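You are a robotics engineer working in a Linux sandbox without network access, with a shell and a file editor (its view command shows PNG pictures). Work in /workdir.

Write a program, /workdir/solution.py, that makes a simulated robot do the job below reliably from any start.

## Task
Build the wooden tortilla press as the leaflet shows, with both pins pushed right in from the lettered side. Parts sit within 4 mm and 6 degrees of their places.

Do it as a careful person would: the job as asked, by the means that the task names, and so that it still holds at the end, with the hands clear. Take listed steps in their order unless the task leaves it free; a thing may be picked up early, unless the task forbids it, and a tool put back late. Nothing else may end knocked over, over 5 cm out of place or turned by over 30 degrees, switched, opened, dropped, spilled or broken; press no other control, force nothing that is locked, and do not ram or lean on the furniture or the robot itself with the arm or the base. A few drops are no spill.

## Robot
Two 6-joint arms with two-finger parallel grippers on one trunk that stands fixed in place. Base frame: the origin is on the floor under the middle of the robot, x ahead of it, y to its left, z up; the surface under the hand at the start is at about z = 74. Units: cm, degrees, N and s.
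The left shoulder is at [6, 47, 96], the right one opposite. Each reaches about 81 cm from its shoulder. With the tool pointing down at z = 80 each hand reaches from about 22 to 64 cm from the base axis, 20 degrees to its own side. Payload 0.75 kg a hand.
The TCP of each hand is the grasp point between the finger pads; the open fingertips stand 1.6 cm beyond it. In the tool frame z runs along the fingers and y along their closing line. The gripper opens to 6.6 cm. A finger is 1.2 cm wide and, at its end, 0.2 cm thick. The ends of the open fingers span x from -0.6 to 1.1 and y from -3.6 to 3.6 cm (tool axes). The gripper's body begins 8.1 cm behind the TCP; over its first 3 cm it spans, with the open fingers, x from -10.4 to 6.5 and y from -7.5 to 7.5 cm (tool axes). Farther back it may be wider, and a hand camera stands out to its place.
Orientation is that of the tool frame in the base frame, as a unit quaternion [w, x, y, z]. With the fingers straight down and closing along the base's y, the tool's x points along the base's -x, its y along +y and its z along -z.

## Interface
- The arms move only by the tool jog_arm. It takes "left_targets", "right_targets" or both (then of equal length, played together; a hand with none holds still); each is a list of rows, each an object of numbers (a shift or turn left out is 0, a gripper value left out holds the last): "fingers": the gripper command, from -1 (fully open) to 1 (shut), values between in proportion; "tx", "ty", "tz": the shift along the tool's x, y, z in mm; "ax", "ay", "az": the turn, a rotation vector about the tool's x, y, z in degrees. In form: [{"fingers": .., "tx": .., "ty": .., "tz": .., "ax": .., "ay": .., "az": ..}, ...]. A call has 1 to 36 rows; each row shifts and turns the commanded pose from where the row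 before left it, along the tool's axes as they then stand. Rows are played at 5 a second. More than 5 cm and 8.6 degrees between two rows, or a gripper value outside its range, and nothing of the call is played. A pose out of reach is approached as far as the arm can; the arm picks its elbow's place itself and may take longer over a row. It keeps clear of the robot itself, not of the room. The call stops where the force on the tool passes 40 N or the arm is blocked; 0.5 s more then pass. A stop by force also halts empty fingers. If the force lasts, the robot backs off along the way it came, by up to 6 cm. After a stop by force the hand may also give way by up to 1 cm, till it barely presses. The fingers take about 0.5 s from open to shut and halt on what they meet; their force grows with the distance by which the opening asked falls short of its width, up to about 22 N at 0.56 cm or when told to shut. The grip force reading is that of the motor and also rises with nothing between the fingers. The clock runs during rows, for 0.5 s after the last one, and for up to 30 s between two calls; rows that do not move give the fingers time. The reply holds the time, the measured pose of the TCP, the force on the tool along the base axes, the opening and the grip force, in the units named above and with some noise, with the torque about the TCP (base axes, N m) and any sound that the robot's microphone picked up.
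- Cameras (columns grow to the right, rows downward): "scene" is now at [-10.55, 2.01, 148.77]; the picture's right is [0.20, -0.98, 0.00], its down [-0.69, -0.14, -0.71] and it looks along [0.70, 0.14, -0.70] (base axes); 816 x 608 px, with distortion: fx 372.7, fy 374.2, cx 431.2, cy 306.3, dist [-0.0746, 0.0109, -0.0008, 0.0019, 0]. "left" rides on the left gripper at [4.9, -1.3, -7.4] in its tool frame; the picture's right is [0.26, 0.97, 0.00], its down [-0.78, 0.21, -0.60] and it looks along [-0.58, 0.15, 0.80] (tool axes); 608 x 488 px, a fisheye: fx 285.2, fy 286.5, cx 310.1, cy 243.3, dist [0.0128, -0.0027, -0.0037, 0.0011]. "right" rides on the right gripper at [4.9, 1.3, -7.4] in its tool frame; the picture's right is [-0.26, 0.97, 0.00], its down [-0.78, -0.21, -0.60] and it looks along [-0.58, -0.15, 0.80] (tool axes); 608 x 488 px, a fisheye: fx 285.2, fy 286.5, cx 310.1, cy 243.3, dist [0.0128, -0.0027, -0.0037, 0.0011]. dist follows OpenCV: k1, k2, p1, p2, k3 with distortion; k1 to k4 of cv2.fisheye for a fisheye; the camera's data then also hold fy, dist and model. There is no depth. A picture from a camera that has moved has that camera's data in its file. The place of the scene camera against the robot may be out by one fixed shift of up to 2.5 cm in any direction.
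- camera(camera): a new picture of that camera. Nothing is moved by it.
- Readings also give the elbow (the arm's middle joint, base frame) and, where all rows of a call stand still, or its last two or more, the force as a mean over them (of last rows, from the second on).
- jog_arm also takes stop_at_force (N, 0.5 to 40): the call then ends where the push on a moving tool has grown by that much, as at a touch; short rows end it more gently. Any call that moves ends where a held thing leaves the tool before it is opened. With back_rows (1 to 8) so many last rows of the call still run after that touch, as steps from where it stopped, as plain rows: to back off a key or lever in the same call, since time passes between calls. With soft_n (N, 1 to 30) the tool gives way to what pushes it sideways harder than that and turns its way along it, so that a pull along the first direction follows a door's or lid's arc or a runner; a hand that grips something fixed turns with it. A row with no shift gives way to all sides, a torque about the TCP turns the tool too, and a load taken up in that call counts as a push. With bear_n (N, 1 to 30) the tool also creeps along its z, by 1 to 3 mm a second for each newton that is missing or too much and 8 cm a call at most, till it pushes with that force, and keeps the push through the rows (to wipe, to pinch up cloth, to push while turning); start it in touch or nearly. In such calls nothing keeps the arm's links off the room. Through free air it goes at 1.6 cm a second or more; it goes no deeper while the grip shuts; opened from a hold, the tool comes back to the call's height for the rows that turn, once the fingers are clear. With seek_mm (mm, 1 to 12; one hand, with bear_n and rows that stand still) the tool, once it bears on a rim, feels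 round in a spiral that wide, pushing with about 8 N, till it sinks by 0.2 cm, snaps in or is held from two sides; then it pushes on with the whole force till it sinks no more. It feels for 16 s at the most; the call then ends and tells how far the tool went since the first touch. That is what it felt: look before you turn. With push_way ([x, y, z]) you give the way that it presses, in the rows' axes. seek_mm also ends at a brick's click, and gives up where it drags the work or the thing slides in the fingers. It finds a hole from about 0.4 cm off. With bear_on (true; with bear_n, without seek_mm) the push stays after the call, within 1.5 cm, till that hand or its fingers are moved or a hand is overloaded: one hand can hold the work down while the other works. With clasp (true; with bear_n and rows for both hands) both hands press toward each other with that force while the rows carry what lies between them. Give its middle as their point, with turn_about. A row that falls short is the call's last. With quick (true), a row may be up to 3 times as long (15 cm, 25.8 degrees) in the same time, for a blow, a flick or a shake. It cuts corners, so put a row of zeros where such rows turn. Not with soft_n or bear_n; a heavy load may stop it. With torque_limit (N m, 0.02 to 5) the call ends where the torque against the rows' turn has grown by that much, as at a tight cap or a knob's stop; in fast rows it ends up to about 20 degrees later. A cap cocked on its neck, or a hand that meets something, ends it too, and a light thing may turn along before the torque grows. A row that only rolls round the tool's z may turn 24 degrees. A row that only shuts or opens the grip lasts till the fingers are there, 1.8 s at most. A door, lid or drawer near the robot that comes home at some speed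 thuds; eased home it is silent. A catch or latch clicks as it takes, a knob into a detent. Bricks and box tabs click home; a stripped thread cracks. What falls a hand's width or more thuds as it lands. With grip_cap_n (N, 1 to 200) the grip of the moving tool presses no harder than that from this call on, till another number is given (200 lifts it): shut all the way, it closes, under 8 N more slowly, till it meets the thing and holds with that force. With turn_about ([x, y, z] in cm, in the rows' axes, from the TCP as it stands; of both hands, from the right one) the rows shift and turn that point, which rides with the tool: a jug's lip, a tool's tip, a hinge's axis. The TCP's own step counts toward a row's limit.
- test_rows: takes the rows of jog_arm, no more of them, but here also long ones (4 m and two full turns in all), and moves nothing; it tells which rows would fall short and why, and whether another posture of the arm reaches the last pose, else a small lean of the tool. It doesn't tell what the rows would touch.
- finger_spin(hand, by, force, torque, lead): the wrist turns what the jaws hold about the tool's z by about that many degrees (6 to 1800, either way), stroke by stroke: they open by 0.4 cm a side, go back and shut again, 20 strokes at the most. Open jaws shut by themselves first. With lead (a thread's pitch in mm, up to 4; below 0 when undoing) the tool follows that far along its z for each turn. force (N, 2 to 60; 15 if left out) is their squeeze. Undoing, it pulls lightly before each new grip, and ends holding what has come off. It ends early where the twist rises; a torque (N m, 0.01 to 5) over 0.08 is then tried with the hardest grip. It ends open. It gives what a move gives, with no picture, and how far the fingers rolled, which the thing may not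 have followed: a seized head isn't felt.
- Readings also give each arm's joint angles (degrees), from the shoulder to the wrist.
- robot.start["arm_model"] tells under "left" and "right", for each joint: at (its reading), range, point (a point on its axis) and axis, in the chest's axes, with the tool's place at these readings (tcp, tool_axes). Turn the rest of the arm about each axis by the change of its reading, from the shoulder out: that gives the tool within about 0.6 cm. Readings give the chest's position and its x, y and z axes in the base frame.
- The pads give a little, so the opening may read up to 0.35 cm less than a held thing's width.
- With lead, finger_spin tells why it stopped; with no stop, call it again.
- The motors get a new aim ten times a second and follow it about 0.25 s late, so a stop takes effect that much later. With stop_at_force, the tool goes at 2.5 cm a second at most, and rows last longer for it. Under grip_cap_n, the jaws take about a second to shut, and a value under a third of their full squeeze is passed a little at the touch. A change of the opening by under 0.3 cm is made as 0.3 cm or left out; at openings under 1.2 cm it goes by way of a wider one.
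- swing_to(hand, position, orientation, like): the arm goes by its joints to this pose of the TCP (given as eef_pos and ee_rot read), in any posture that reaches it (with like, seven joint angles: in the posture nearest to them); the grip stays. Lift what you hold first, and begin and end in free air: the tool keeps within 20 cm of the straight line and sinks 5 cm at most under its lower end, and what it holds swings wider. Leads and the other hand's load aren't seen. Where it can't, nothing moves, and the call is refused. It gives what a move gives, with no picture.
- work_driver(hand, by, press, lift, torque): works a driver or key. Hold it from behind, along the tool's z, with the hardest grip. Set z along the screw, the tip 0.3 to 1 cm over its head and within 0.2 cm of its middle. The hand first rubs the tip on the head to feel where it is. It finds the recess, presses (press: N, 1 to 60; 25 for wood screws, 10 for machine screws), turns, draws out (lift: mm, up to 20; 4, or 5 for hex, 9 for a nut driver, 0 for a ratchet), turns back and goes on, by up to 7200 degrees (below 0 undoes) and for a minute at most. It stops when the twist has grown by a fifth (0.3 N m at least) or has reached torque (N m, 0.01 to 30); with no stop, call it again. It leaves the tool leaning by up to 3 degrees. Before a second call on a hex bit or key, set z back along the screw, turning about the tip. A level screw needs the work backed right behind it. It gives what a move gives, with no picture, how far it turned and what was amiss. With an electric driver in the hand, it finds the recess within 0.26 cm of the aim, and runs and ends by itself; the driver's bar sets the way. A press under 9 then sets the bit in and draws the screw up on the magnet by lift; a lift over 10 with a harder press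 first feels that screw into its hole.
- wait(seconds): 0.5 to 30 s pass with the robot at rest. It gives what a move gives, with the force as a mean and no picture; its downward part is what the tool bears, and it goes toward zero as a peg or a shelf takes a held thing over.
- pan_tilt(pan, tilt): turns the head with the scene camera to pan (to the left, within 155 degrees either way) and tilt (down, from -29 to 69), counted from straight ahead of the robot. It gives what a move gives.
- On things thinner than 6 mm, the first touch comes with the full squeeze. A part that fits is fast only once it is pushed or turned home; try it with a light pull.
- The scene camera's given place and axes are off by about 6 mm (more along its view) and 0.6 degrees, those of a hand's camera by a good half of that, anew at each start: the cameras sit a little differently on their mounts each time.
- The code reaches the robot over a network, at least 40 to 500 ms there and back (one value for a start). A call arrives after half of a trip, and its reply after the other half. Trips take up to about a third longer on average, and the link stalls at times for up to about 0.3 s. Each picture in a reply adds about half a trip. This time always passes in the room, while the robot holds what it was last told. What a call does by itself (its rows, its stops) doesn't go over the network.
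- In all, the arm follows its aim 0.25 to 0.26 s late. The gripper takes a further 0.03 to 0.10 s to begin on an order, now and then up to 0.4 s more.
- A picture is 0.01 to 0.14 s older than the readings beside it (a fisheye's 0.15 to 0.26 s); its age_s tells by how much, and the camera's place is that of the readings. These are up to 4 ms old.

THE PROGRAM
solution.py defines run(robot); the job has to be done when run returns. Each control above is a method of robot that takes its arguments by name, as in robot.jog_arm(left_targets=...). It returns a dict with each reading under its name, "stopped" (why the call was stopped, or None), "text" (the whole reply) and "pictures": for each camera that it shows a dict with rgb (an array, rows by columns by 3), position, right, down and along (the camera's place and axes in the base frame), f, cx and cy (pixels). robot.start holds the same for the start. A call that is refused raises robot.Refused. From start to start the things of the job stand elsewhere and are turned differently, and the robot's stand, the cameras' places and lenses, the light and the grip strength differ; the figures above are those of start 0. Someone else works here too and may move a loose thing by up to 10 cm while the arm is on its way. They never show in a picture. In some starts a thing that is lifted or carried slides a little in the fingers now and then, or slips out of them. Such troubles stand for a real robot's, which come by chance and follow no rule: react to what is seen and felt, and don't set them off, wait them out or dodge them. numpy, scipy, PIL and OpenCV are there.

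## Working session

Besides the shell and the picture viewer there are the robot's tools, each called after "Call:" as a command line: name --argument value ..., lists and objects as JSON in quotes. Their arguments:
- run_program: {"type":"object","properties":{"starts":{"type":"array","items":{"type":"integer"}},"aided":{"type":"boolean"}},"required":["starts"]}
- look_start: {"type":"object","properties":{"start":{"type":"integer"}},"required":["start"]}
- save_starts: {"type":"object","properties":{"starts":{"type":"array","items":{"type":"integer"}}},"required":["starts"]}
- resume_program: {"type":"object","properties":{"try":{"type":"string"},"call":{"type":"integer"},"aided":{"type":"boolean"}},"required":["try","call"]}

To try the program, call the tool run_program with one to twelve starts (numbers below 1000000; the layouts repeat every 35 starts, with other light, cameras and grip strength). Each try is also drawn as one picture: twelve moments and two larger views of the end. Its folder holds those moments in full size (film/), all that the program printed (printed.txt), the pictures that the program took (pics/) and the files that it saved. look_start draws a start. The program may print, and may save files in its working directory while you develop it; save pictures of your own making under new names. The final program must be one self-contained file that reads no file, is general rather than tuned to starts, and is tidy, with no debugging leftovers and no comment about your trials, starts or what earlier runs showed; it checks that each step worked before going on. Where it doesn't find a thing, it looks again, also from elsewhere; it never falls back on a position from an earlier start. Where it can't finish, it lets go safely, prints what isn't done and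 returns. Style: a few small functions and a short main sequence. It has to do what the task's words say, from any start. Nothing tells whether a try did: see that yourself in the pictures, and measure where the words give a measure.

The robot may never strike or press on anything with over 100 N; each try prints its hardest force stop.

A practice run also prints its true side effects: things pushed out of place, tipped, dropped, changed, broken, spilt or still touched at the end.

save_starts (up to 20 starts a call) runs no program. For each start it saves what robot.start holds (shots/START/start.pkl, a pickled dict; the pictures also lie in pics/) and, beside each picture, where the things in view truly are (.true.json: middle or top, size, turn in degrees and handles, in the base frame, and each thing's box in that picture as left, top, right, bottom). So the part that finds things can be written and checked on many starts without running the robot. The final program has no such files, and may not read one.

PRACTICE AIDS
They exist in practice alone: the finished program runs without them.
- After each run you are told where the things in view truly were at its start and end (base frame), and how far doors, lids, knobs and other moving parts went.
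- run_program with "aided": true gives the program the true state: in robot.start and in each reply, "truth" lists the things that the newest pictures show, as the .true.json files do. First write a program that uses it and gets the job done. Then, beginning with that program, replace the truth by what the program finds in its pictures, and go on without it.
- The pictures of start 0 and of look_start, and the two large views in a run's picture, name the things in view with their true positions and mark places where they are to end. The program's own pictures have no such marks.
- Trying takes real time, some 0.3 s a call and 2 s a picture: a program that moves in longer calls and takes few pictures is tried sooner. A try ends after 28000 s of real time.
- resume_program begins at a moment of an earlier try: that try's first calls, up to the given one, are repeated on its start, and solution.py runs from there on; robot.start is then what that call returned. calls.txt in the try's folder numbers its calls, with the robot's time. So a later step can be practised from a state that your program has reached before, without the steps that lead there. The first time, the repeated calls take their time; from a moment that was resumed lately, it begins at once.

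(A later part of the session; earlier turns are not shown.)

```bash
cd /workdir; cat src/e_survey.py src/f_plan.py
```

```text
# ---------------------------------------------------------------- the table as a whole

def pieces_of(things):
    return [piece for thing in things for piece in thing.pieces()]


def find_table(picture):
    """The nearest and the farthest corner of the table top."""
    xs, ys = np.arange(20, 110), np.arange(-80, 85)
    points = put(inv(picture.pose), grid(xs, ys, [TABLE]))
    grey = sample(picture.tones["grey"], picture.pixels(points)) > 0.45
    grey = cv2.morphologyEx(np.uint8(grey & picture.shows(points)).reshape(len(xs), -1), cv2.MORPH_OPEN, np.ones((4, 4)))
    patches = cv2.connectedComponentsWithStats(grey)[2][1:]
    y, x, width, depth, _ = patches[patches[:, 4].argmax()]
    return np.array([[xs[x], ys[y]], [xs[x] + depth, ys[y] + width]])


class World:
    RANK = {"base": 3, "plate": 2, "lever": 2, "tall post": 1, "short post": 1}

    def __init__(self, robot):
        self.robot, self.belief, self.seats = robot, Belief(), make_seats()
        self.arms = [Arm(self, "left"), Arm(self, "right")]
        self.things = [Thing(self.belief, kind) for kind in (
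            "base", "leaflet", "pin rest", "plate", "lever", *["tall post", "short post", "pin"] * 2)]
        self.base, self.site, self.table = self.things[0], None, None
        self.head = self.belief.block([1.5, 1.5, 1.5, 0.5, 0.5, 0.5])

    def look(self, pan):
        """A view from the scene camera."""
        self.robot.pan_tilt(pan=pan, tilt=42)
        picture = Picture(dbg.truth(self.robot.camera(camera="scene"))["pictures"]["scene"])
        self.belief.loosen(self.head, [0.1, 0.1, 0.1, 0.05, 0.05, 0.05])
        if self.table is None:
            self.table = find_table(picture)
        return View(self, picture, lambda x: pose(x[..., self.head][..., :3]) @ picture.pose
                    @ pose(turn=x[..., self.head][..., 3:]))

    def known(self):
        return [t for t in self.things if not t.lost and not getattr(t.carrier, "lost", False)]

    def loose(self, kind=None):
        """The parts of a kind that lie on the table; without a kind, all that may be cleared away."""
        return [t for t in self.known() if t.carrier is None and (t.kind == kind if kind else t.kind in self.RANK)]

    def fixed(self):
        return [t for t in self.known() if t.carrier is None and t.kind not in self.RANK]

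    def obstacles(self, thing):
        """What must not be moved to make way for a thing."""
        return [t for t in self.known() if t is not thing and t.carrier is None
                and self.RANK.get(t.kind, 9) >= self.RANK.get(thing.kind, 0)]

    def work_room(self):
        return [put(self.site, box(*sides, 0, 3).reshape(-1, 3)) for sides in ((-12, 12, -8.5, 8.5), (-17, 17, -5, 5))]

    def relief(self, margin, *without):
        return Relief(pieces_of(t for t in self.known() if t not in without), margin)

    def reliefs(self, *without):
        return [self.relief(margin, *without) for margin in (0.25, 1.5)]


def candidates(view, thing, rest):
    """The spots at which a thing, lying in this way on the table or on the base, best matches its tone."""
    picture, shape, world, to_eye = view.picture, thing.shape, view.world, inv(view.eye())
    step, middle, found = {"pin": 0.5, "leaflet": 2}.get(thing.kind, 1), put(rest, [shape.middle])[0], []
    cells = grid(*(np.arange(*ends, step) for ends in world.table.T + [(2, 0), (4, -4)]), [0.0])
    cells[:, 2] = Relief(pieces_of(t for t in world.known() if t is world.base), 0).height(cells) + middle[2]
    middles = put(to_eye, cells)
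    ok = sample(cv2.blur(picture.tones[shape.tone], (5, 5)), picture.pixels(middles)) > 0.3
    ok[ok] = picture.shows(middles[ok], view.others(thing))
    for tile in np.unique(cells[ok] // 15, axis=0):
        here = ok & (cells // 15 == tile).all(1)
        band = 0.9 * step * picture.data["f"] / norm(middles[here][0])
        for yaw in range(0, 360, 12):
            poses = pose(cells[here], (0, 0, yaw)) @ pose(-middle) @ rest
            scores = picture.contrast(shape, to_eye @ poses, band=band)
            found.append((scores.max(), poses[scores.argmax()]))
    return [T for _, T in sorted(found, key=lambda f: -f[0])[:10]]


def match(view, thing, T):
    """Draws a thing onto the picture from a rough pose on the table: how well it then fits, and its pose."""
    to_eye, others, axes = inv(view.eye()), view.others(thing), np.kron(np.eye(2), T[:3, :3])
    prior = axes.T @ np.diag(np.square(lying(0.8, 8))) @ axes
    edges, error, _ = snap(view.picture, thing.shape, to_eye @ T, prior, others, np.zeros(6), (2.5, 1.5, 1))
    T = T @ pose6(error)
    tone = view.picture.contrast(thing.shape, (to_eye @ T)[None], others, 2)[0]
    return (edges + tone) / 2, T


def find(view, thing, enough):
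    """Searches the whole table for a thing; the base keeps its lettered side."""
    found = [(score - 0.05 * min(i, 1), T) for i, rest in enumerate(RESTS[thing.kind])
             for score, T in (match(view, thing, T) for T in candidates(view, thing, rest))]
    score, T = max(found, key=lambda f: f[0], default=(0, None))
    dbg.found(view, thing, found)  #D
    if score > enough * (0.6 if thing.kind == "leaflet" else 1):
        turned = thing.kind == "base" and thing.anchor is not None and T[:3, 0] @ thing.pose()[:3, 0] < 0
        thing.settle(T @ about("z", 180 * turned), lying(5, 10))
        thing.lost = not view.measure(thing, enough=0.3, wide=False)


def lettering(view):
    """How much more the base's -y side looks lettered than its +y side: the label is lighter than the wood."""
    T, evidence = inv(view.eye()) @ view.world.base.pose(), 0
    for side in -1, 1:
        label, ends = (put(T, grid(xs, [8.52 * side], [0.9, 1.4, 1.9])) for xs in (range(-5, 6), (-11, -10, -9, 9, 10, 11)))
        seen = [p[view.picture.shows(p, view.others(view.world.base))] for p in (label, ends)]
        if min(map(len, seen)) > 5 and unit(-label.mean(0)) @ T[:3, 1] * side > 0.3:
            light, dark = (sample(view.picture.colours, view.picture.pixels(p))[:, 0].mean() + 4 for p in seen)
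            dbg.log("  label", side, np.log(light / dark), unit(-label.mean(0)) @ T[:3, 1] * side)  #D
            evidence -= side * np.clip(np.log(light / dark) - 0.3, -0.3, 0.3)
    return evidence


# ---------------------------------------------------------------- choosing hands, grasps and places

def grasps(centres, yaws, leans=range(-50, 51, 5)):
    """Tool poses on a thing that put the pads at a centre: every centre with every yaw and lean."""
    centre, yaw, lean = grid(range(len(centres)), yaws, leans).T
    return pose(np.array(centres)[centre]) @ about("z", yaw) @ about("y", lean) @ DOWN @ pose((-0.4, 0, 0))


LIFTS = {
    "short post": grasps([(0, 0, 6.2)], [0, 90]),
    "tall post": grasps([(0, 0, 9.0)], [0, 90]),
    "plate": grasps([(-0.7, 0, 4.3)], [0, 180]),
    "lever": grasps([(1.9, 0, 2.0)], [0, 180]),
    "pin": grasps([(-1.4, 0, 0.7)], [0, 180]),
}
DRAGS = {
    "base": grasps([(x, 0, 3.2) for x in (-10.6, 10.6)], [0, 180], range(-30, 31, 15)),
    "plate": grasps([(x, 0, 4.3) for x in (-7, -1, 4)], [0, 180], range(-40, 41, 20)),
    "lever": grasps([(x, 0, 2.0) for x in (-4, 3, 10)], [0, 180], range(-40, 41, 20)),
}
ALIKE = {"short post": about("z", [0, 180]), "tall post": about("z", [0, 180]), "plate": about("z", [0]),
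         "lever": about("z", [0]), "pin": about("x", range(-45, 46, 15))}


def width_in(grasp, kind):
    """How wide a thing is between the fingers."""
    if kind.endswith("post"):
        return 2.2 if abs(grasp[1, 1]) > 0.7 else 3.2
    return 2.2 if kind == "pin" else 3.9


def effort(arm, tools, mass=0.0, reliefs=(), opening=OPEN):
    """The cost of having the tool at these poses; infinite where it can't be done."""
    slant = 1 + tools[..., 2, 2]
    cost = strain(arm.joints(tools), mass) + 3 * slant ** 2 + 0.5 * slant
    for relief, penalty in zip(reliefs, (np.inf, 0.5)):
        ok = np.isfinite(cost)
        cost[ok] += np.where(relief.gap(tools[ok], hand_points(opening)) < 0.1, penalty, 0)
    return cost


class Seat:
    """A place in the press: the part's pose in the base's frame, the way out, and where it must meet an opening."""

    def __init__(self, name, kind, side, at, out, gates, before):
        self.name, self.kind, self.side, self.at, self.gates, self.part = name, kind, side, at, gates, None
        self.tries = 0
        self.out, self.outside = np.array(out, float), pose(np.multiply(out, gates[0] + 1))
        self.tools = at @ ALIKE[kind][:, None] @ LIFTS[kind]
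        stand = on_table(50, 0, 0)
        relief = Relief([put(stand @ s.at, piece) for s in before for piece in SHAPES[s.kind].pieces], 0.25)
        clear = relief.gap(stand @ self.tools, hand_points(width_in(LIFTS[kind][0], kind) + 1)) > 0.1
        behind = {"plate": (1, 0, 0), "lever": (-1, 0, 0)}.get(kind, out)
        self.cost = np.where(clear, 1 - unit(np.cross(self.tools[..., :3, 1], (0, 0, -1))) @ behind, np.inf)

    def place_cost(self, arm, site, some=np.s_[:, :]):
        """The cost of each way of putting the part in, with the base at the site."""
        return self.cost[some] + sum(effort(arm, site @ shift @ self.tools[some], MASS[self.kind])
                                     for shift in (np.eye(4), self.outside))

    def fault(self):
        """How far the part is from its place, as a share of the 0.4 cm and 6 degrees that are allowed."""
        T, shape = inv(self.part.carrier.pose()) @ self.part.pose(), self.part.shape
        shift = (put(T, [shape.middle]) - put(self.at, [shape.middle]))[0]
        if self.kind == "pin":
            shift[1] = min(shift[1], 0)
        axes = abs((T[:3, :3] * self.at[:3, :3]).sum(0))[:1 if self.kind == "pin" else 3]
        return max(norm(shift) / 0.4, np.degrees(np.arccos(min(*axes, 1))) / 6)

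    def run_in(self):
        """The room that the part needs on its way in, in the base's frame."""
        corners = put(self.at, SHAPES[self.kind].corners)
        return np.vstack([corners, put(self.outside, corners)])


def make_seats():
    """The leaflet's steps; the pins come from the lettered side, which is the base's -y."""
    posts = [(f"{kind} {n}", kind, -end, pose((9.8 * end, y, 1.2)), (end, 0, 0), [3.8])
             for kind, end in (("short post", -1), ("tall post", 1)) for n, y in ((1, 3.15), (2, -3.15))]
    pins = [(f"pin {n}", "pin", -1, pose((x, -4.25, z), (0, 0, 90)), (0, -1, 0), [9, 6.8, 2.7])
            for n, x, z in ((1, -9.8, 6.5), (2, 9.8, 9.3))]
    plate = "plate", "plate", 1, pose((0, 0, 2.8)), (0, 0, 1), [8.5, 5.7, 3.5]
    lever = "lever", "lever", -1, pose((-1.55, 0, 8.0)), (0, 0, 1), [3.3]
    seats = []
    for step in *posts, plate, pins[0], lever, pins[1]:
        seats.append(Seat(*step, seats))
    return seats


def pick_cost(world, arm, thing, poses, holds):
    """The cost of lifting a thing at these poses, for each of its alike poses and each hold."""
    tools = poses[..., None, None, :, :] @ ALIKE[thing.kind][:, None] @ holds
    opening, reliefs = width_in(LIFTS[thing.kind][-1], thing.kind) + 2, world.reliefs(thing)
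    return sum(effort(arm, shift @ tools, MASS[thing.kind], reliefs, opening) for shift in pose([(0, 0, 0), (0, 0, 4)]))


def choose(world, thing, seat):
    """The cheapest way to bring a thing to a seat: cost, arm, grasp, and its pose in the seat."""
    ways = []
    for arm in world.arms:
        pick = pick_cost(world, arm, thing, thing.pose(), LIFTS[thing.kind])
        place = seat.place_cost(arm, world.base.pose())
        hold = (pick.min(0) + place.min(0)).argmin()
        grasp = ALIKE[thing.kind][pick[:, hold].argmin()] @ LIFTS[thing.kind][hold]
        goal = seat.tools[place[:, hold].argmin(), hold] @ inv(grasp)
        ways.append((pick[:, hold].min() + place[:, hold].min(), arm, grasp, goal))
    return min(ways, key=lambda way: way[0])


def readiness(world, thing, poses):
    """For each pose of a part, the cost of bringing it from there to its seat."""
    seat = next(s for s in world.seats if s.kind == thing.kind and s.part is None)
    costs = []
    for arm in world.arms:
        place = seat.place_cost(arm, world.site).min(0)
        best = np.argsort(place)[:6]
        if np.isfinite(place[best[0]]):
            costs.append((pick_cost(world, arm, thing, poses, LIFTS[thing.kind][best]).min(1) + place[best]).min(1))
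    return np.min(costs + [np.full(len(poses), np.inf)], 0)


def site_cost(world, poses):
    """For each pose of the base, the cost of the steps that remain."""
    cost, fixed = np.zeros(len(poses)), Relief(pieces_of(world.fixed()), 1.5)
    for seat in sorted((s for s in world.seats if s.part is None), key=lambda s: s.kind != "plate"):
        arm, ok = world.arms[seat.side < 0], np.isfinite(cost)
        usable = np.isfinite(seat.cost) & (seat.cost < 1.5) & (np.arange(seat.cost.shape[1]) % 21 % 2 == 0)
        ways = seat.place_cost(arm, poses[ok, None], usable)
        for pin in world.loose("pin")[:seat.kind == "pin"]:
            ways += pick_cost(world, arm, pin, pin.pose(), LIFTS["pin"]).min(0)[np.nonzero(usable)[1]].clip(0, 5)
        blocked = fixed.gap(poses[ok], seat.run_in()) < 0
        cost[ok] += np.where(blocked, np.inf, ways.min(1, initial=np.inf)) * (0.5 if "post" in seat.kind else 1)
    return cost


def footprint(thing):
    """Points a little above the table that cover what the thing stands on."""
    low, high = thing.shape.corners.min(0), thing.shape.corners.max(0)
    return grid(*(np.linspace(a, b, int((b - a) / 2.5) + 2) for a, b in zip(low[:2], high[:2])), [0.5])


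def spots_round(thing):
    """A grid of shifts and turns of a thing on the table, with its present pose in the middle."""
    T, shifts = thing.pose(), np.arange(-28, 29, 2)
    steps = grid(shifts, shifts, np.arange(-195, 196, 15))
    return on_table(*(steps + (T[0, 3], T[1, 3], heading(T))).T).reshape(29, 29, 27, 4, 4)


def covers(poses, points, pieces, margin):
    return Relief(pieces, margin).gap(poses, points) < 0


def stands_safely(world, thing, poses):
    """Whether a thing's middle part is well inside the table's edges."""
    points = put(poses, 0.4 * footprint(thing))[..., :2]
    return ((points > world.table[0] + 2.5) & (points < world.table[1] - 2.5)).all((-1, -2))


def rest_cost(world, thing, poses, keep_out):
    """The cost of leaving a thing at each of these poses."""
    points, hard = footprint(thing), pieces_of(world.obstacles(thing))
    ok = stands_safely(world, thing, poses) & ~covers(poses, points, hard, 1) & ~covers(poses, points, keep_out, 2)
    cost = np.full(ok.shape, np.inf)
    cost[ok] = site_cost(world, poses[ok]) if thing is world.base else readiness(world, thing, poses[ok]).clip(0, 9)
    cost[ok] += 0.5 * covers(poses[ok], points, hard, 3)
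    return cost + (0 if thing is world.base else covers(poses, points, world.work_room(), 3))


STEP_COST = 0.03 * norm(grid(*[[-1, 0, 1]] * 3) * (1, 1, 1.5), axis=1).reshape(3, 3, 3)


def spread(total, cost):
    """The least costs of reaching each node of a grid, from initial costs and the cost of passing a node."""
    for _ in range(80):
        before, total = total, np.minimum(total, grey_erosion(total, structure=-STEP_COST, mode="nearest") + cost)
        if (total == before).all():
            break
    return total


def trace_back(total, node):
    route, padded = [node], np.pad(total, 1, constant_values=np.inf)
    while total[node] > 0:
        near = padded[tuple(slice(i, i + 3) for i in node)] + np.where(STEP_COST > 0, STEP_COST, np.inf)
        node = tuple(np.add(node, np.unravel_index(near.argmin(), near.shape)) - 1)
        route.append(node)
    return route[::-1]


def passing_cost(world, thing, spots):
    """The cost of sliding a thing through each pose; lighter parts can be cleared away first."""
    points, hard = footprint(thing), world.obstacles(thing)
    cost = np.where(stands_safely(world, thing, spots), 0.0, 3)
    cost += 4 * covers(spots, points, pieces_of(hard), 0.25) + 0.5 * covers(spots, points, pieces_of(hard), 1.5)
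    for other in world.loose():
        if other is not thing and other not in hard:
            cost += (0.05 if "post" in other.kind else 0.25) * covers(spots, points, other.pieces(), 1.5)
    return cost


def plan_drag(world, thing, keep_out):
    """The next drag toward the best spot for a thing: arm, grasp and route. None if it lies well as it is."""
    spots, here = spots_round(thing), (14, 14, 13)
    rest, passing = rest_cost(world, thing, spots, keep_out), passing_cost(world, thing, spots)
    onward = np.minimum(rest, 0.7 + spread(rest, passing))
    if not np.isfinite(onward[here]):
        raise Trouble(f"there is no good place for the {thing.kind}")
    dbg.log("plan", thing.kind, "here", rest[here], "best", rest.min(), "onward", onward[here])  #D
    if rest[here] < onward[here] + 0.3:
        return None
    start, reliefs = np.full(rest.shape, np.inf), world.reliefs(thing)
    start[here], best = 0, (np.inf, None, None, None)
    for arm in world.arms:
        first = effort(arm, thing.pose() @ DRAGS[thing.kind], 0, reliefs, 5.5)
        for i in np.argsort(first)[:min(6, np.isfinite(first).sum())]:
            holding = effort(arm, spots @ DRAGS[thing.kind][i], 0, [world.relief(0.5, *world.loose())], 4)
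            total = spread(start, passing + 0.03 * holding)
            total_on = np.where(onward < onward[here] - 0.15, total + onward + 0.3 * first[i], np.inf)
            if total_on.min() < best[0]:
                end = np.unravel_index(total_on.argmin(), total.shape)
                best = total_on.min(), arm, DRAGS[thing.kind][i], np.array([spots[n] for n in trace_back(total, end)])
    if thing is world.base:
        world.site = spots[np.unravel_index((rest + spread(start, passing)).argmin(), rest.shape)]
    return best[1:]


def plan_hop(world, thing, keep_out):
    """How to lift a small part to a better spot: arm, grasp and that spot."""
    spots = spots_round(thing)[::2, ::2, 1:-2:2].reshape(-1, 4, 4)
    rest = rest_cost(world, thing, spots, keep_out + pieces_of(t for t in world.loose() if t is not thing))
    best = (np.inf,)
    for arm in world.arms:
        pick = pick_cost(world, arm, thing, thing.pose(), LIFTS[thing.kind])
        for i in np.argsort(pick, None)[:4]:
            alike, hold = np.unravel_index(i, pick.shape)
            grasp = ALIKE[thing.kind][alike] @ LIFTS[thing.kind][hold]
            cost = pick[alike, hold] + rest + 2 * effort(arm, spots @ grasp, 0, world.reliefs(thing), 4.5)
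            cost += 0.01 * norm(spots[:, :3, 3] - thing.pose()[:3, 3], axis=1)
            if cost.min() < best[0]:
                best = cost.min(), arm, grasp, spots[cost.argmin()]
    if not best[1:]:
        raise Trouble(f"the {thing.kind} can't be moved to a better place")
    return best[1:]


def arm_points(arm, tools):
    """Points on the hand and along the forearm, for each of these tool poses."""
    wrist = put(tools, [(0, 0, -HAND)])
    forearm = wrist + np.linspace(0, 0.4, 5)[:, None] * ((6, 47 * arm.side, 130) - wrist)
    return np.concatenate([put(tools, hand_points(OPEN)), put(tools, [(0, 0, -17)]), forearm], -2)


def vantage(arm, points, azimuth, busy=()):
    """A tool pose from which the camera sees these points, clear of the other hand at its busy poses."""
    turn, height, distance, aside = grid(np.arange(0, 360, 15), [20, 35, 50], [21, 26, 32], [20, 32]).T
    eyes = pose(points.mean(0)) @ about("z", turn + 180) @ about("y", height) @ pose(np.outer(distance, (-1, 0, 0)))
    tools = eyes @ about("y", aside - 90) @ DOWN @ pose(-arm.mount[:3, 3])
    cost = strain(arm.joints(tools)) + 1 - np.cos(np.radians(turn - azimuth)) + 0.05 * distance + 0.01 * abs(height - 35)
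    cost[arm.world.relief(2).gap(tools, hand_points(OPEN)) < 2] = np.inf
    solids = [(t.shape, t.pose()) for t in arm.world.known()] + [s for T in busy for s in arm.other().solids(T)]
    other = arm_points(arm.other(), np.array([arm.other().pose(), *busy])).reshape(-1, 3)
    for i in np.argsort(cost)[:120]:
        hidden = np.any([shape.hides(put(inv(T) @ eyes[i], [(0, 0, 0)])[0], put(inv(T), points)) for shape, T in solids], 0)
        near = cdist(arm_points(arm, tools[i]), other).min()
        cost[i] += 4 * hidden.mean() + (np.inf if near < 7 else 0.1 * max(12 - near, 0)) - 100
    return tools[cost.argmin()] if cost.min() < 0 else None


def plan_rake(world, thing):
    """Where to hook shut fingers over the far edge of a bar that is out of reach: arm, first and last tool pose."""
    top, ends = (5.2, (-9, 4)) if thing.kind == "plate" else (2.4, (-11, 11))
    points = put(thing.pose(), grid(np.linspace(*ends, 12), [0], [top - 1.1]))
    across, best = thing.pose()[:3, 1], (np.inf,)
    for arm in world.arms:
        outward = unit((points - (6, 47 * arm.side, 0)) * (1, 1, 0))
        tips = pose(points + 3.2 * np.sign(outward @ across)[:, None] * across)
        facing = about("z", np.degrees(np.arctan2(outward[:, 1], outward[:, 0])))
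        first = tips @ facing @ about("y", [[-25], [-35], [-45]]) @ DOWN @ pose((-0.4, 0, -1.58))
        last = pose(-7 * outward) @ first
        cost = sum(effort(arm, tools, 0, world.reliefs(thing), 0) for tools in (first, last))
        if cost.min() < best[0]:
            i = np.unravel_index(cost.argmin(), cost.shape)
            best = cost[i], arm, first[i], last[i]
    if not best[1:]:
        raise Trouble(f"the {thing.kind} is out of reach")
    return best[1:]
```

```bash
cd /workdir; cat src/g_job.py; cat dbg.py; cat sl.py ck.py ed.py build.py
```

```text
# ---------------------------------------------------------------- looking

def check(view, thing, enough=0.7):
    """Measures a thing on the table, searching wider if need be; it counts as lost if it isn't near its place."""
    doubts = [lying(0.1, 0.4), lying(1, 4), lying(1, 40)][:2 + ("post" in thing.kind)]
    thing.lost = not any(view.measure(thing, doubt, enough) for doubt in doubts)


def see(view, thing, enough=0.7):
    if thing.carrier is None:
        check(view, thing, enough)
    else:
        see_press([view], [thing])
    if thing.lost:
        raise Trouble(f"the {thing.kind} is not where it was")


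def see_held(view, arm):
    for doubt in (0.04, 0.02, 0.04, 0.2, 0.5, 0.2), (0.5, 0.1, 0.5, 2, 8, 2):
        if view.measure(arm.load, doubt, 0.62) or view.share_seen(arm.load) < 0.4:
            return
    raise Trouble(f"the {arm.load.kind} is not in the hand as it should be")


def see_press(views, parts=()):
    """Measures the base and these parts of it, as far as they show."""
    base = views[0].world.base
    for shift, turn, share in (0.07, 0.3, 0.04), (1, 4, 0.15):
        base.loosen(lying(shift, turn))
        if sum(view.measure(t, enough=0.65) for view in views for t in (base, *parts) if view.share_seen(t) > share):
            return
    base.lost = True
    raise Trouble("the base is not where it was")


def go_and_see(arm, points, azimuth, busy=()):
    """Takes the camera to where it sees these points, if there is such a place."""
    T = vantage(arm, points, azimuth, busy)
    dbg.log("vantage", arm.name, T if T is None else six(T @ DOWN))  #D
    if T is not None:
        arm.grip(OPEN)
        arm.travel(T)
    return T is not None


def take_stock(view, enough):
    """Checks the things on the table that are in view, and searches for those that are lost."""
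    world = view.world
    for thing in world.known():
        if thing.carrier is None and thing.kind != "leaflet" and view.share_seen(thing) > 0.45:
            check(view, thing, 0.65)
    for thing in world.things:
        if thing.lost:
            for other in world.known():
                view.picture.blank(other.shape, inv(view.eye()) @ other.pose())
            find(view, thing, enough)


def views_of_table(world):
    """Views from the head, then from the hands."""
    yield world.look(0)
    for arm, azimuth in itertools.product(world.arms, (180, 90)):
        for y in 10, 35:
            if go_and_see(arm, grid([32, 52], arm.side * (y + np.array([-10, 10])), [TABLE + 9]), arm.side * azimuth):
                yield arm.look()
        arm.park()
    yield from map(world.look, (25, -25))


def survey(world):
    """Makes sure where all things are."""
    for enough in 0.74, 0.6:
        for arm in world.arms:
            arm.park()
        for view in views_of_table(world):
            take_stock(view, enough)
            if not any(thing.lost for thing in world.things):
                return
    raise Trouble("can't find: " + ", ".join(thing.kind for thing in world.things if thing.lost))


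def get_bearings(world):
    """Each hand looks at the base from two sides, which tells the lettered side and the errors of its arm."""
    base, evidence = world.base, 0
    for arm in world.arms:
        arm.other().park()
        for azimuth in 180, 80 * arm.side:
            if go_and_see(arm, put(base.pose(), grid([-12, 0, 12], [-8.5, 0, 8.5], [3])), azimuth):
                view = arm.look()
                see(view, base)
                for thing in world.known():
                    if thing.kind not in ("base", "leaflet") and view.share_seen(thing) > 0.7:
                        check(view, thing)
                evidence += lettering(view)
    if abs(evidence) < 0.15:
        raise Trouble("can't tell the lettered side")
    base.anchor = base.anchor @ about("z", 180 * (evidence < 0))
    world.site = base.pose()


# ---------------------------------------------------------------- handling

def take_hold(arm, thing, grasp):
    width, planned = width_in(grasp, thing.kind), thing.pose()
    arm.other().park()
    arm.grip(OPEN)
    arm.travel(pose((0, 0, 6)) @ planned @ grasp)
    see(arm.look(), thing)
    change = six(inv(planned) @ thing.pose())
    if norm(change[:3]) > 1.5 or norm(change[3:]) > 12:
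        raise Trouble(f"the {thing.kind} lies otherwise than it seemed")
    arm.slide(pose((0, 0, 3.5)) @ thing.pose() @ grasp)
    see(arm.look(), thing, 0.62)
    arm.grip(width + (1.4 if thing.kind == "base" else 2))
    arm.reach(pose((0, 0, 3.2)) @ thing.pose() @ grasp, 0.2)
    arm.reach(thing.pose() @ grasp, 0.15, tries=3)
    arm.grip(0)
    dbg.log("gripped", thing.kind, arm.opening, width)  #D
    if not width - 0.5 < arm.opening < width + 0.3:
        raise Trouble(f"the fingers missed the {thing.kind}")


def pick(arm, thing, grasp, lift=3.5):
    take_hold(arm, thing, grasp)
    arm.origin = thing.pose()
    thing.settle(thing.pose(), (0.2, 0.15, 0.2, 1, 2, 1.5), arm, (0, 0, 0))
    arm.load, arm.mass = thing, MASS[thing.kind] * (lift > 0)
    if lift:
        arm.slide(pose((0, 0, lift)) @ arm.pose(), 1.2)
    arm.belief.loosen(arm.slack, 5 * arm.mass * arm.SLACK)
    see_held(arm.look(), arm)


def release(arm):
    arm.grip(min(arm.opening + 1.2, OPEN))
    arm.slide(pose((0, 0, 4.5)) @ arm.pose(), 1.2)


def let_go(arm, T, doubt, carrier=None):
    """Hands the weight over to what is below, opens and withdraws; the thing is expected to stay at T."""
    thing, arm.load, mass, arm.mass = arm.load, None, arm.mass, 0
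    if mass > 0.1:
        arm.slide(arm.pose(), free=False)
    arm.belief.loosen(arm.slack, 5 * mass * arm.SLACK)
    thing.settle(T, doubt, carrier)
    release(arm)


def carry_to(arm, T):
    """The tool pose that puts the held thing at T."""
    return T @ inv(arm.load.pose()) @ arm.pose()


def set_down(arm, spot):
    thing = arm.load
    arm.travel(carry_to(arm, pose((0, 0, 2.5)) @ spot))
    see_held(arm.look(), arm)
    arm.reach(carry_to(arm, pose((0, 0, 1)) @ spot), 0.2)
    arm.slide(carry_to(arm, pose((0, 0, -0.2)) @ spot), 0.4, False)
    let_go(arm, spot, lying(0.3, 2))
    see(arm.look(), thing)


def drag(arm, thing, grasp, route):
    """Slides a thing along a route, a stretch at a time, while it follows the hand."""
    take_hold(arm, thing, grasp)
    steps = six(inv(route[:-1]) @ route[1:])
    route = np.vstack([route[1:-1] @ pose6((steps[1:] - steps[:-1]) / 4), route[-1:]])
    for start in range(0, len(route), 4):
        stretch = [arm.pose(), *(pose((0, 0, 0.15)) @ route[start:start + 4] @ grasp)]
        arm.follow(arm.joints(np.vstack([between(a, b) for a, b in zip(stretch, stretch[1:])])), 1.0, False)
        thing.settle(flat(arm.pose() @ inv(grasp)), lying(0.4, 4), pivot=arm.pose()[:3, 3] * (1, 1, 0) + (0, 0, TABLE))
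        see(arm.look(), thing, 0.6)
        slip = six(inv(thing.pose() @ grasp) @ arm.pose())
        dbg.log("  slip", slip)  #D
        if norm(slip[:3]) > 1.5 or norm(slip[3:]) > 12:
            break
    arm.slide(thing.pose() @ grasp, free=False)
    release(arm)
    thing.settle(flat(thing.pose()), lying(0.5, 2))
    see(arm.look(), thing)


def rake(world, thing):
    """Pulls a bar nearer with shut fingers."""
    arm, first, last = plan_rake(world, thing)
    before = thing.pose()
    arm.other().park()
    arm.travel(pose((0, 0, 5)) @ first)
    arm.grip(OPEN)
    see(arm.look(), thing)
    arm.grip(0)
    first, last = thing.pose() @ inv(before) @ np.array([first, last])
    arm.reach(pose((0, 0, 2)) @ first, 0.3)
    arm.slide(first, 0.5, False)
    arm.slide(last, 0.7, False)
    arm.slide(pose((0, 0, 5)) @ arm.pose())
    arm.grip(OPEN)
    thing.settle(pose(0.4 * (last - first)[:3, 3]) @ thing.pose(), lying(2, 15))
    see(arm.look(), thing)


def make_room(world, room, *without):
    """Clears away the lighter parts that stand in these convex pieces."""
    lighter = [t for t in world.loose() if t not in without and t not in world.obstacles(without[0])]
    blocking = [t for t in lighter if covers(t.pose(), footprint(t), room, 1.25)]
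    for thing in sorted(blocking, key=lambda t: world.RANK[t.kind]):
        relocate(world, thing, room)
    return bool(blocking)


def relocate(world, thing, keep_out=()):
    """Brings a thing to a spot that suits the steps to come, outside the keep-out pieces."""
    keep_out = list(keep_out)
    if thing.kind not in DRAGS:
        arm, grasp, spot = plan_hop(world, thing, keep_out)
        dbg.log("hop", thing.kind, arm.name, thing.pose()[:2, 3], spot[:2, 3])  #D
        pick(arm, thing, grasp)
        return set_down(arm, spot)
    for _ in range(10):
        plan = plan_drag(world, thing, keep_out)
        if plan is None:
            return
        arm, grasp, route = plan
        if arm is None:
            dbg.log("rake", thing.kind)  #D
            rake(world, thing)
        elif not make_room(world, [put(T, thing.shape.corners) for T in route], thing):
            dbg.log("drag", thing.kind, arm.name, six(grasp @ DOWN), *[np.r_[T[:2, 3], heading(T)] for T in route[[0, -1]]], len(route))  #D
            drag(arm, thing, grasp, route)
    raise Trouble(f"the {thing.kind} did not get to a good place")


# ---------------------------------------------------------------- putting a part in

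class Insertion:
    """A held part on its way into its seat."""

    def __init__(self, arm, seat, goal):
        self.arm, self.seat, self.goal, self.base = arm, seat, goal, arm.world.base
        self.watched, self.nudge = False, np.zeros(3)
        near = [s for s in arm.world.seats[:4] if s.part and "post" not in seat.kind
                and (seat.kind == "plate" or s.at[0, 3] * (1 if seat.kind == "lever" else seat.at[0, 3]) > 0)]
        self.posts = [s.part for s in near]
        self.guides = near[1:2] if seat.kind == "pin" else near[:2]
        self.nose = np.array({"plate": (-9.8, 0, 3.7), "lever": (11.35, 0, 1.3), "pin": (9, 0, 0)}.get(seat.kind, (0, 0, 0.8)))

    def target(self, distance):
        """Where the part should be at this distance from home, in line with the holes of the posts as they stand."""
        shift = distance * self.seat.out + self.nudge
        for seat in self.guides:
            hole = [(0, 0, SHAPES[seat.kind].corners[:, 2].max() - 2)]
            off = put(inv(self.base.pose()) @ seat.part.pose(), hole)[0] - put(seat.at, hole)[0]
            shift = shift + off * (1, 1, 0) / len(self.guides)
        return self.base.pose() @ pose(shift + (0, 0, 0.1 * ("post" in self.seat.kind))) @ self.goal

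    def miss(self):
        """How far the part's nose still is from home, and how far beside its way."""
        off = (put(self.arm.load.pose(), [self.nose]) - put(self.target(0), [self.nose]))[0] @ self.base.pose()[:3, :3]
        return off @ self.seat.out, norm(np.cross(off, self.seat.out))

    def call_watcher(self):
        """Brings the other hand's camera to where it sees the part meet the posts."""
        arm, seat, base = self.arm, self.seat, self.base.pose()
        busy = [carry_to(arm, self.target(distance)) for distance in (0, seat.gates[0] / 2, seat.gates[0] + 3)]
        tops = [put(p.pose(), grid([-1.7, 1.7], [-1.2, 1.2], [p.shape.corners[:, 2].max() - 1])) for p in self.posts]
        noses = put(self.target(seat.gates[0]), self.nose + grid(*[[-2.1, 2.1]] * 3))
        azimuth = heading(base) + (-50 if arm.side > 0 else 210)
        self.watched = go_and_see(arm.other(), np.vstack([*tops, noses]), azimuth, busy)

    def look(self):
        views = [self.arm.look()]
        see_held(views[0], self.arm)
        for post in self.posts:
            post.loosen((0.03, 0.02, 0.005, 0.1, 0.1, 0.1))
        views += [self.arm.other().look()] if self.watched else []
        see_press(views[::-1], self.posts)
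        for view in views[1:]:
            view.measure(self.arm.load, enough=0.62)
        dbg.state(self)  #D

    def line_up(self, distance):
        for attempt in range(5):
            ahead, beside = self.miss()
            if beside < 0.07 + 0.02 * attempt and distance - 0.2 < ahead < distance + 0.6:
                return
            nose = put(inv(self.arm.pose()) @ self.arm.load.pose(), [self.nose])[0]
            self.arm.reach(carry_to(self.arm, self.target(np.clip(ahead, distance, distance + 0.2))), 0.09, nose, 4)
            self.look()

    def advance(self, distance):
        """Moves the part on, and tells how far it fell short."""
        self.arm.slide(carry_to(self.arm, self.target(distance)), 0.5, False)
        self.look()
        return self.miss()[0] - distance

    def pass_gate(self, gate):
        """Lines the part up before an opening and moves it in; backs off and tries again where it catches."""
        across = np.array([1.0, 0, 0] if self.seat.kind == "pin" or gate > 5 else [0, 1.0, 0])
        for aside in 0, 0, 0.1, -0.1, 0, 0.2, -0.2, 0.1, -0.1:
            self.nudge = aside * across
            self.line_up(gate + 0.4)
            if self.advance(gate - 0.9) < 0.6:
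                return
            dbg.log("  CAUGHT", self.seat.name, gate)  #D
            self.advance(gate + 0.7)
        raise Trouble(f"{self.seat.name} does not go in")

    def push_home(self):
        """Goes the rest of the way; a post is kept to the outer wall of its slot, which leaves most room between."""
        self.advance(1.2)
        if "post" in self.seat.kind:
            self.nudge = np.array([0, 0.04 * self.seat.at[1, 3], -0.05])
        for beyond in 0.1, 0.25, 0.4, 0.6:
            if self.advance(-beyond) - beyond < 0.12:
                return


    def leave(self):
        """Lets go of the part in its seat, and sees how it sits."""
        arm, seat = self.arm, self.seat
        self.nudge, seat.part = np.array([0, 0, -0.1 * ("post" in seat.kind)]), arm.load
        let_go(arm, self.target(max(self.miss()[0], 0)), (0.15, 0.12, 0.03, 0.3, 0.3, 1.2), self.base)
        see_press([arm.look()] + ([arm.other().look()] if self.watched else []), [seat.part] + self.posts)
        dbg.seated(arm.world, seat, self.goal)  #D

    def run(self):
        """Goes through the openings that are still ahead; if that fails, backs out or leaves the part half in."""
        try:
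            if self.posts:
                self.call_watcher()
            self.look()
            for gate in self.seat.gates:
                if self.miss()[0] > gate - 0.5:
                    self.pass_gate(gate)
            self.push_home()
        except Trouble as trouble:
            print(trouble)
            dbg.log("TROUBLE", trouble)  #D
            if self.miss()[0] > self.seat.gates[0] - 1 or self.arm.holds() and self.seat.kind != "pin":
                if self.arm.holds():
                    self.arm.slide(pose(self.base.pose()[:3, :3] @ self.seat.out * (self.seat.gates[0] + 1.5 - self.miss()[0])) @ self.arm.pose(), 0.7, False)
                raise Trouble(f"{self.seat.name} is not in") from None
        self.leave()


def fetch(world, seat):
    """Clears the way to a seat and finds the handiest part for it, bringing it within reach if need be."""
    room = [put(world.base.pose(), seat.run_in())] if "post" in seat.kind else []
    thing = min(world.loose(seat.kind),
                key=lambda t: choose(world, t, seat)[0] - 2 * covers(t.pose(), footprint(t), room, 1.25))
    make_room(world, room, world.base, thing)
    if thing.kind in DRAGS or not np.isfinite(choose(world, thing, seat)[0]):
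        relocate(world, thing)
    return thing


def assemble(world, seat):
    """Puts a part into a seat, or takes hold again of the one that isn't quite home."""
    thing = seat.part or fetch(world, seat)
    cost, arm, grasp, goal = choose(world, thing, seat)
    dbg.log("choose", seat.name, cost, arm.name, thing.pose()[:3, 3], six(grasp @ DOWN), six(goal))  #D
    seat.tries += seat.part is not None
    if not np.isfinite(cost):
        raise Trouble(f"{seat.name} is out of reach")
    pick(arm, thing, grasp, 0 if seat.part else 3.5)
    insertion = Insertion(arm, seat, goal)
    if seat.part is None:
        arm.travel(carry_to(arm, insertion.target(seat.gates[0] + 1.6)))
    seat.part = None
    insertion.run()


def empty_hands(world):
    """Puts back what a hand still holds, and withdraws."""
    for arm in world.arms:
        try:
            if arm.holds():
                set_down(arm, arm.origin)
        except Trouble as trouble:
            print(trouble)
        if arm.load:
            arm.load.settle(arm.load.pose(), lying(1, 5))
            arm.load.lost, arm.load, arm.mass = True, None, 0
        release(arm)


def next_step(world):
    """Does what comes next; False if nothing is left to do."""
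    survey(world)
    if world.site is None:
        get_bearings(world)
        return True
    seat = next((s for s in world.seats if s.part is None or s.fault() > 0.7 and s.tries < 2), None)
    if seat is None:
        return False
    if not any(s.part for s in world.seats):
        relocate(world, world.base)
    world.site = world.base.pose()
    assemble(world, seat)
    return True


def run(robot):
    dbg.start(robot)  #D
    world = World(robot) if robot.start["time"] < 1 else dbg.restore(robot)  #D
    troubles = 0
    while troubles < 12:
        try:
            dbg.checkpoint(world)  #D
            if not next_step(world):
                break
        except Trouble as trouble:
            print(trouble)
            dbg.log("TROUBLE", trouble)  #D
            troubles += 1
            empty_hands(world)
    for arm in world.arms:
        arm.park()
    left = [seat.name for seat in world.seats if seat.part is None or seat.fault() > 1]
    print("Not done: " + ", ".join(left) if left else "The press is built.")
    dbg.finish(world)  #D
import numpy as np,cv2,pickle,os,sys,time
np.set_printoptions(precision=2,suppress=True,linewidth=200)
S=None; N=[0]; T0=time.time(); TRUTH=[]; NOW=[0.]; SAVE=True; REC=[]
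def log(*a):
    with open('log.txt','a') as f: print('%6.1f'%NOW[0],*[('%.2f'%x if isinstance(x,(float,np.floating)) else x) for x in a],file=f)
def start(robot):
    global S
    S=type('S',(),sys._getframe(1).f_globals); os.makedirs('d',exist_ok=True)
def truth(r):
    global TRUTH
    TRUTH=r.get('truth') or []; return r
def true_pose(t):
    n=t['name']; x,y,z=t['centre']; T=S.on_table(x,y,t['yaw'])
    for k in('base','short','tall','plate','lever','leaflet','pin rest'):
        if k in n:
            T[2,3]=z-t['size'][2]/2
            if k=='plate': T=T@S.pose((1.7,0,0))
            if k=='leaflet': T=T@S.about('z',90)@S.pose((-9.65,0,0))
            return k+' post'*(k in('short','tall')),T
    if n=='wooden pin': T=T@S.about('z',90)@S.pose((-3.35,0,0)); T[2,3]=z; return 'pin',T
    return None,None
def seed(world,r,lying):
    for t in r['truth']:
        k,T=true_pose(t); free=[x for x in world.things if x.kind==k and x.anchor is None]
        if free: free[0].settle(T,lying(0.5,2))
def flush():
    if REC:
        v=REC.pop(); im=v.im
        if im.shape[1]==2*608: im=np.ascontiguousarray(im[::-1,::-1])
        for i,t in enumerate(v.notes): cv2.putText(im,t,(5,25+25*i),0,0.8,(0,255,255),2)
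        cv2.imwrite('d/%03d.jpg'%v.n,im,[1,88])
def view(v):
    flush(); v.n=N[0]; N[0]+=1; v.notes=['%d t=%.0f'%(v.n,NOW[0])]; REC.append(v)
    v.im=cv2.resize((255*(v.picture.data['rgb'][...,::-1]/255.)**0.7).astype(np.uint8),None,fx=2,fy=2,interpolation=cv2.INTER_CUBIC)
def dots(v,shape,T,others,col):
    for p in (v.picture.outline(shape,T,others)[0]+.5)*2-.5: cv2.circle(v.im,(int(p[0]*8),int(p[1]*8)),9,col,-1,cv2.LINE_AA,3)
def fitted(v,thing,T,error,cov,score,enough):
    o=v.others(thing); dots(v,thing.shape,T@S.pose6(error),o,(0,255,0) if score>=enough else (0,0,255))
    if score<enough: dots(v,thing.shape,T,o,(255,128,0))
    v.notes.append('%s %.2f'%(thing.kind,score))
    log('      pic',v.n,thing.kind,score,'n',len(v.picture.outline(thing.shape,T,o)[0]),'e',error,'sd',np.sqrt(np.diag(cov)))
    if SAVE: pickle.dump(dict(data=v.picture.data,table=v.picture.table_colour,kind=thing.kind,T=T,error=error,score=score,prior=sys._getframe(1).f_locals.get('prior'),
        others=[(next((k for k,s in S.SHAPES.items() if s is sh),None) or sh.corners[0][1]*-2,U) for sh,U in o]),open('d/%03d_%d.pkl'%(v.n,len(v.notes)-1),'wb')) if score<0.8 else None
    flush(); REC.append(v)
def moved(arm,r):
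    NOW[0]=r['time']
    if r['stopped']: log('STOPPED',r['stopped'],r[arm.name+'_contact_force'])
    s=[l for l in r['text'].split('\n') if any(w in l for w in('sound','thud','click','heard','microphone'))]
    if s: log('SOUND',s)
    arm.force=np.array(r[arm.name+'_contact_force'])
def finish(world):
    flush()
    for a in world.arms: log(a.name,'offsets',world.belief.x[a.offsets],np.sqrt(np.diag(world.belief.P))[a.offsets],'bias',a.bias.ravel())
    log('real s',time.time()-T0)
def followed(arm,last,free):
    e=arm.q-last
    if abs(e).max()>1.2 or np.linalg.norm(arm.force)>28: log('    lag',arm.name,e,'F',arm.force,'q',np.round(arm.q))
def state(ins):
    B=ins.base.pose(); a,b=ins.miss(); e=S.six(np.linalg.inv(ins.target(0))@ins.arm.load.pose())
    off=(S.put(ins.arm.load.pose(),[ins.nose])-S.put(ins.target(0),[ins.nose]))[0]@B[:3,:3]+ins.nudge
    g=[(np.linalg.inv(B)@s.part.pose())[:2,3] for s in ins.guides]
    log('    at',off,np.round(e[3:],1),'base',np.r_[B[:2,3],S.heading(B)],*g)
def seated(world,seat,goal):
    B=np.linalg.inv(world.base.pose()); T=B@seat.part.pose()
    log('SEATED',seat.name,T[:3,3]-goal[:3,3],np.round(S.six(np.linalg.inv(goal)@T)[3:],1))
def checkpoint(world):
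    r=world.robot; world.robot=None
    for a in world.arms: a.robot=None
    def plain(o):
        return {k:v for k,v in o.__dict__.items() if k not in('belief','world','shape','carrier','load','part','tools','cost','robot')}
    obj=world.things+world.arms
    st=dict(x=world.belief.x,P=world.belief.P,things=[plain(t) for t in world.things],arms=[plain(a) for a in world.arms],
        carriers=[None if t.carrier is None else obj.index(t.carrier) for t in world.things],parts=[None if s.part is None else obj.index(s.part) for s in world.seats],
        world={k:v for k,v in world.__dict__.items() if isinstance(v,(np.ndarray,float,int))})
    world.robot=r
    for a in world.arms: a.robot=r
    q=np.round(np.r_[world.arms[0].q,world.arms[1].q],2)
    os.makedirs('/workdir/tmp/ck',exist_ok=True); pickle.dump(st,open('/workdir/tmp/ck/%s_%.1f.pkl'%(os.getcwd().split('start')[-1],NOW[0]),'wb')); log('CHECKPOINT')
def restore(robot):
    import glob
    t=robot.start['time']
    if t<1: return None
    fs=glob.glob('/workdir/tmp/ck/%s_*.pkl'%os.getcwd().split('start')[-1]); f=min(fs,key=lambda f:abs(float(f[:-4].split('_')[-1])-t)); st=pickle.load(open(f,'rb'))
    NOW[0]=t; log('restored',f)
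    st0=robot.start; r=robot.wait(seconds=0.5); r['pictures']={c:robot.camera(camera=c)['pictures'][c] for c in('left','right')}
    class Shim:
        start=r
    w=S.World(Shim); w.robot=robot; obj=w.things+w.arms
    for o,d in zip(obj,st['things']+st['arms']): o.__dict__.update(d)
    for a in w.arms: a.robot=robot; a.read(r)
    for t,c in zip(w.things,st['carriers']): t.carrier=None if c is None else obj[c]
    for s,p in zip(w.seats,st['parts']): s.part=None if p is None else obj[p]
    w.belief.x,w.belief.P=st['x'],st['P']; w.__dict__.update(st['world'])
    return w
def nearest_truth(kind,T):
    best=None
    for t in TRUTH:
        k,U=true_pose(t)
        if k==kind:
            m=S.SHAPES[k].middle; d=(S.put(T,[m])-S.put(U,[m]))[0]; a=S.heading(T)-S.heading(U); per=180 if k in('base','pin rest') or 'post' in k else 360
            r=np.r_[d,(a+per/2)%per-per/2]
            if best is None or np.linalg.norm(d)<np.linalg.norm(best[:3]): best=r
    return best
def found(view,thing,best):
    if not best: return log('  find',thing.kind,'nothing')
    best=sorted(best,key=lambda b:-b[0]); m=thing.shape.middle; p=lambda T:S.put(T,[m])[0]
    far=[b[0] for b in best if np.linalg.norm(p(b[1])-p(best[0][1]))>3]
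    log('  find',thing.kind,best[0][0],'next',far[0] if far else 0.,'at',np.round(p(best[0][1]),1),'up %.1f'%best[0][1][2,2],'yaw %.0f'%S.heading(best[0][1]),'err',nearest_truth(thing.kind,best[0][1]))
import sys,re
# short log: drops good fits and merges reach lines; 'top' keeps only the main events
f=sys.argv[1]; t0=float(sys.argv[2]) if len(sys.argv)>2 else 0; t1=float(sys.argv[3]) if len(sys.argv)>3 else 1e9
out=[]
for l in open(f+'/log.txt'):
    l=l.rstrip(); w=l.split()
    try:
        if not t0<=float(w[0])<=t1: continue
    except: pass
    if len(w)<2 or w[1]=='opt' or w[1]=='mount' or 'offsets' in l or w[1]=='CHECKPOINT': continue
    if 'top' in sys.argv and w[1] in('pic','reach','at','vantage','slip','gripped','lag','label','plan','find'): continue
    if w[1]=='pic':
        sc=float(re.search(r' (-?\d+\.\d\d) n ',l).group(1))
        if sc>=0.68 and 'all' not in sys.argv: continue
        l=l.split(' sd ')[0]
    if w[1]=='reach' and out and 'reach' in out[-1]: out[-1]+=' '+w[2]; continue
    l=re.sub(r' +',' ',l).replace('[ ','[')[:150]
    if not out or out[-1].split()[1:]!=l.split()[1:]: out.append(l)
print('\n'.join(out))
import sys
# checkpoints of a run: call number and what follows
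d=sys.argv[1]; calls=[l.split() for l in open(d+'/calls.txt') if l[0].isdigit()]; L=open(d+'/log.txt').read().split('\n')
for i,l in enumerate(L):
    if 'CHECKPOINT' in l:
        t=float(l.split()[0]); n=[c[0] for c in calls if float(c[1])<t+1.3 and (float(c[1])<t+.05 or c[3]=='camera')]
        nx=next((m for m in L[i+1:] if 'choose' in m or 'TROUBLE' in m),'')
        print(t,'call',n[-1],' '.join(nx.split()[1:5]))
def sub(f,a,b):
    f='/workdir/src/'+f; s=open(f).read(); assert s.count(a)==1,(f,s.count(a),a); open(f,'w').write(s.replace(a,b))
def cut(f,a,b,new):
    f='/workdir/src/'+f; s=open(f).read(); i=s.index(a); j=s.index(b,i+1) if b else len(s); open(f,'w').write(s[:i]+new+s[j:])
A,B,C,D,E,F,G='a_geom.py b_vision.py c_world.py d_arm.py e_survey.py f_plan.py g_job.py'.split()
import glob,re,sys
s=''.join(open(f).read() for f in sorted(glob.glob('/workdir/src/[a-z]_*.py')))
if 'final' in sys.argv:
    s=''.join(l for l in s.splitlines(True) if not l.rstrip().endswith('#D'))
    s=re.sub(r'dbg\.truth\((.*?\))\)',r'\1',s)
    assert 'dbg' not in s
else:
    s=s.replace('import cv2\n','import os; os.environ["OMP_NUM_THREADS"]=os.environ["OPENBLAS_NUM_THREADS"]="1"; import sys; sys.path.insert(0,"/workdir"); import dbg\nimport cv2\n',1)
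open('/workdir/solution.py','w').write(s); print(len(s.splitlines()),'lines')
```

```bash
cd /workdir; ls runs | tail -20; for s in 47 48 49; do echo == $s; python3 sl.py runs/018_start$s 0 500 top | head -40; done
```

```text
017_start39
017_start40
017_start41
017_start42
017_start43
017_start44
017_start45
017_start46
018_start47
018_start48
018_start49
018_start50
018_start51
018_start52
018_start53
018_start54
018_start55
018_start56
018_start57
018_start58
== 47
 0.0 left mount 0.92 [-0.07 -0. 0.15 -0.05 0. 0.05]
 0.0 right mount 0.94 [0.14 0.27 0.28 0.03 0. -0.02]
 59.5 drag base left [-10.2 0. 3.2 0. -0. 0. ] [41.86 7.98 -99.42] [37.86 5.98 -84.42] 3
 86.4 choose short post 1 0.00 left [36.26 40.77 74.01] [0.4 0. 6.2 0. -0. 0. ] [-9.8 3.15 1.2 0. 0. 0. ]
 126.4 SEATED short post 1 [-0.03 0.09 -0.02] [0.4 0. -0.3]
 130.8 choose short post 2 0.83 left [61.46 11.16 73.99] [0.35 0. 6. 0. 30. 0. ] [-9.8 -3.15 1.2 0. 0. 0. ]
 220.3 STOPPED stopped in row 19 (left hand): the force on the tool passed its limit at 40 N (the readings are from after the stop); the commanded pos
 220.3 TROUBLE the left arm was stopped: stopped in row 19 (left hand): the force on the tool passed its limit at 40 N (the readings are from after th
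 225.1 TROUBLE short post 2 is not in
 235.3 SOUND ['heard: thud']
 250.7 TROUBLE the short post can't be moved to a better place
 380.6 real s 604.77
== 48
 0.0 left mount 0.90 [0.08 -0.11 -0.34 -0.07 -0.01 0.07]
 0.0 right mount 0.92 [-0.27 0.22 0.35 0.05 0. -0.04]
 61.6 drag plate left [-6.6 0. 4.3 0. -0. 0. ] [55.4 26.41 19.46] [57.4 32.41 19.46] 4
 91.1 drag base right [-10.95 0. 3.4 46.59 -0. 173.87] [44.97 -3.3 95.14] [38.97 0.7 -84.86] 13
 147.4 choose short post 1 0.00 left [37.66 30.15 74. ] [0.4 0. 6.2 0. -0. 0. ] [-9.8 3.15 1.2 0. 0. 0. ]
 193.7 SEATED short post 1 [-0.12 -0.04 0.02] [-0.1 0.4 1.9]
 198.9 choose short post 2 4.97 right [57.52 -27.59 74. ] [0.35 0. 6.4 0. -30. 0. ] [-9.8 -3.15 1.2 -0. 0. 180. ]
 253.2 SEATED short post 2 [0. 0. -0.] [-0. -0. 0.]
 259.6 choose tall post 1 0.00 right [37.19 -23.2 74.02] [0.4 0. 9. 0. -0. 0. ] [9.8 3.15 1.2 0. 0. 180. ]
 299.8 SEATED tall post 1 [-0.04 0.03 -0.02] [-0.2 0. 0.1]
 304.8 choose tall post 2 0.96 left [36.64 20.23 73.99] [0.33 0. 8.77 0. 35. 0. ] [9.8 -3.15 1.2 -0. 0. 180. ]
 314.3 TROUBLE the tall post is not where it was
 397.1 choose tall post 2 0.95 left [36.83 20.26 74. ] [0.33 0. 8.77 0. 35. 0. ] [9.8 -3.15 1.2 -0. 0. 180. ]
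 412.6 TROUBLE the tall post is not where it was
 495.0 choose tall post 2 0.95 left [34.76 19.34 74. ] [-0.33 0. 8.77 -54.13 0. 171.67] [9.8 -3.15 1.2 0. -0. 0. ]
== 49
 0.0 left mount 0.93 [0.42 -0.28 -0.27 -0.03 0.01 0.03]
 0.0 right mount 0.87 [0.08 0.01 0.45 0.06 0. -0.08]
 69.4 hop tall post right [33.98 -3.66] [25.98 -23.66]
 112.6 drag base left [10.2 0. 3.2 0. -0. 180. ] [39.93 20.82 74.58] [29.93 -1.18 89.58] 12
 153.0 choose short post 1 0.66 left [25.37 43.06 74. ] [0.35 0. 6. 0. 30. 0. ] [-9.8 3.15 1.2 0. 0. 0. ]
 199.1 SEATED short post 1 [-0.04 0.02 -0.01] [-0. -0. 0.4]
 205.8 choose short post 2 1.26 left [58.02 27.28 74.02] [0.35 0. 6. 0. 30. 0. ] [-9.8 -3.15 1.2 0. 0. 0. ]
 254.8 TROUBLE the base is not where it was
 262.1 TROUBLE short post 2 is not in
 298.8 choose short post 2 1.22 left [58. 27.61 74.03] [0.35 0. 6. 0. 30. 0. ] [-9.8 -3.15 1.2 0. 0. 0. ]
 327.0 STOPPED stopped in row 5 (left hand): the held thing left the tool; the commanded pose is now the measured one [0.5, -0.6, 1.1]
 327.0 TROUBLE the left arm was stopped: stopped in row 5 (left hand): the held thing left the tool; the commanded pose is now the measured one
 343.4 TROUBLE the short post can't be moved to a better place
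 475.8 real s 733.82
```

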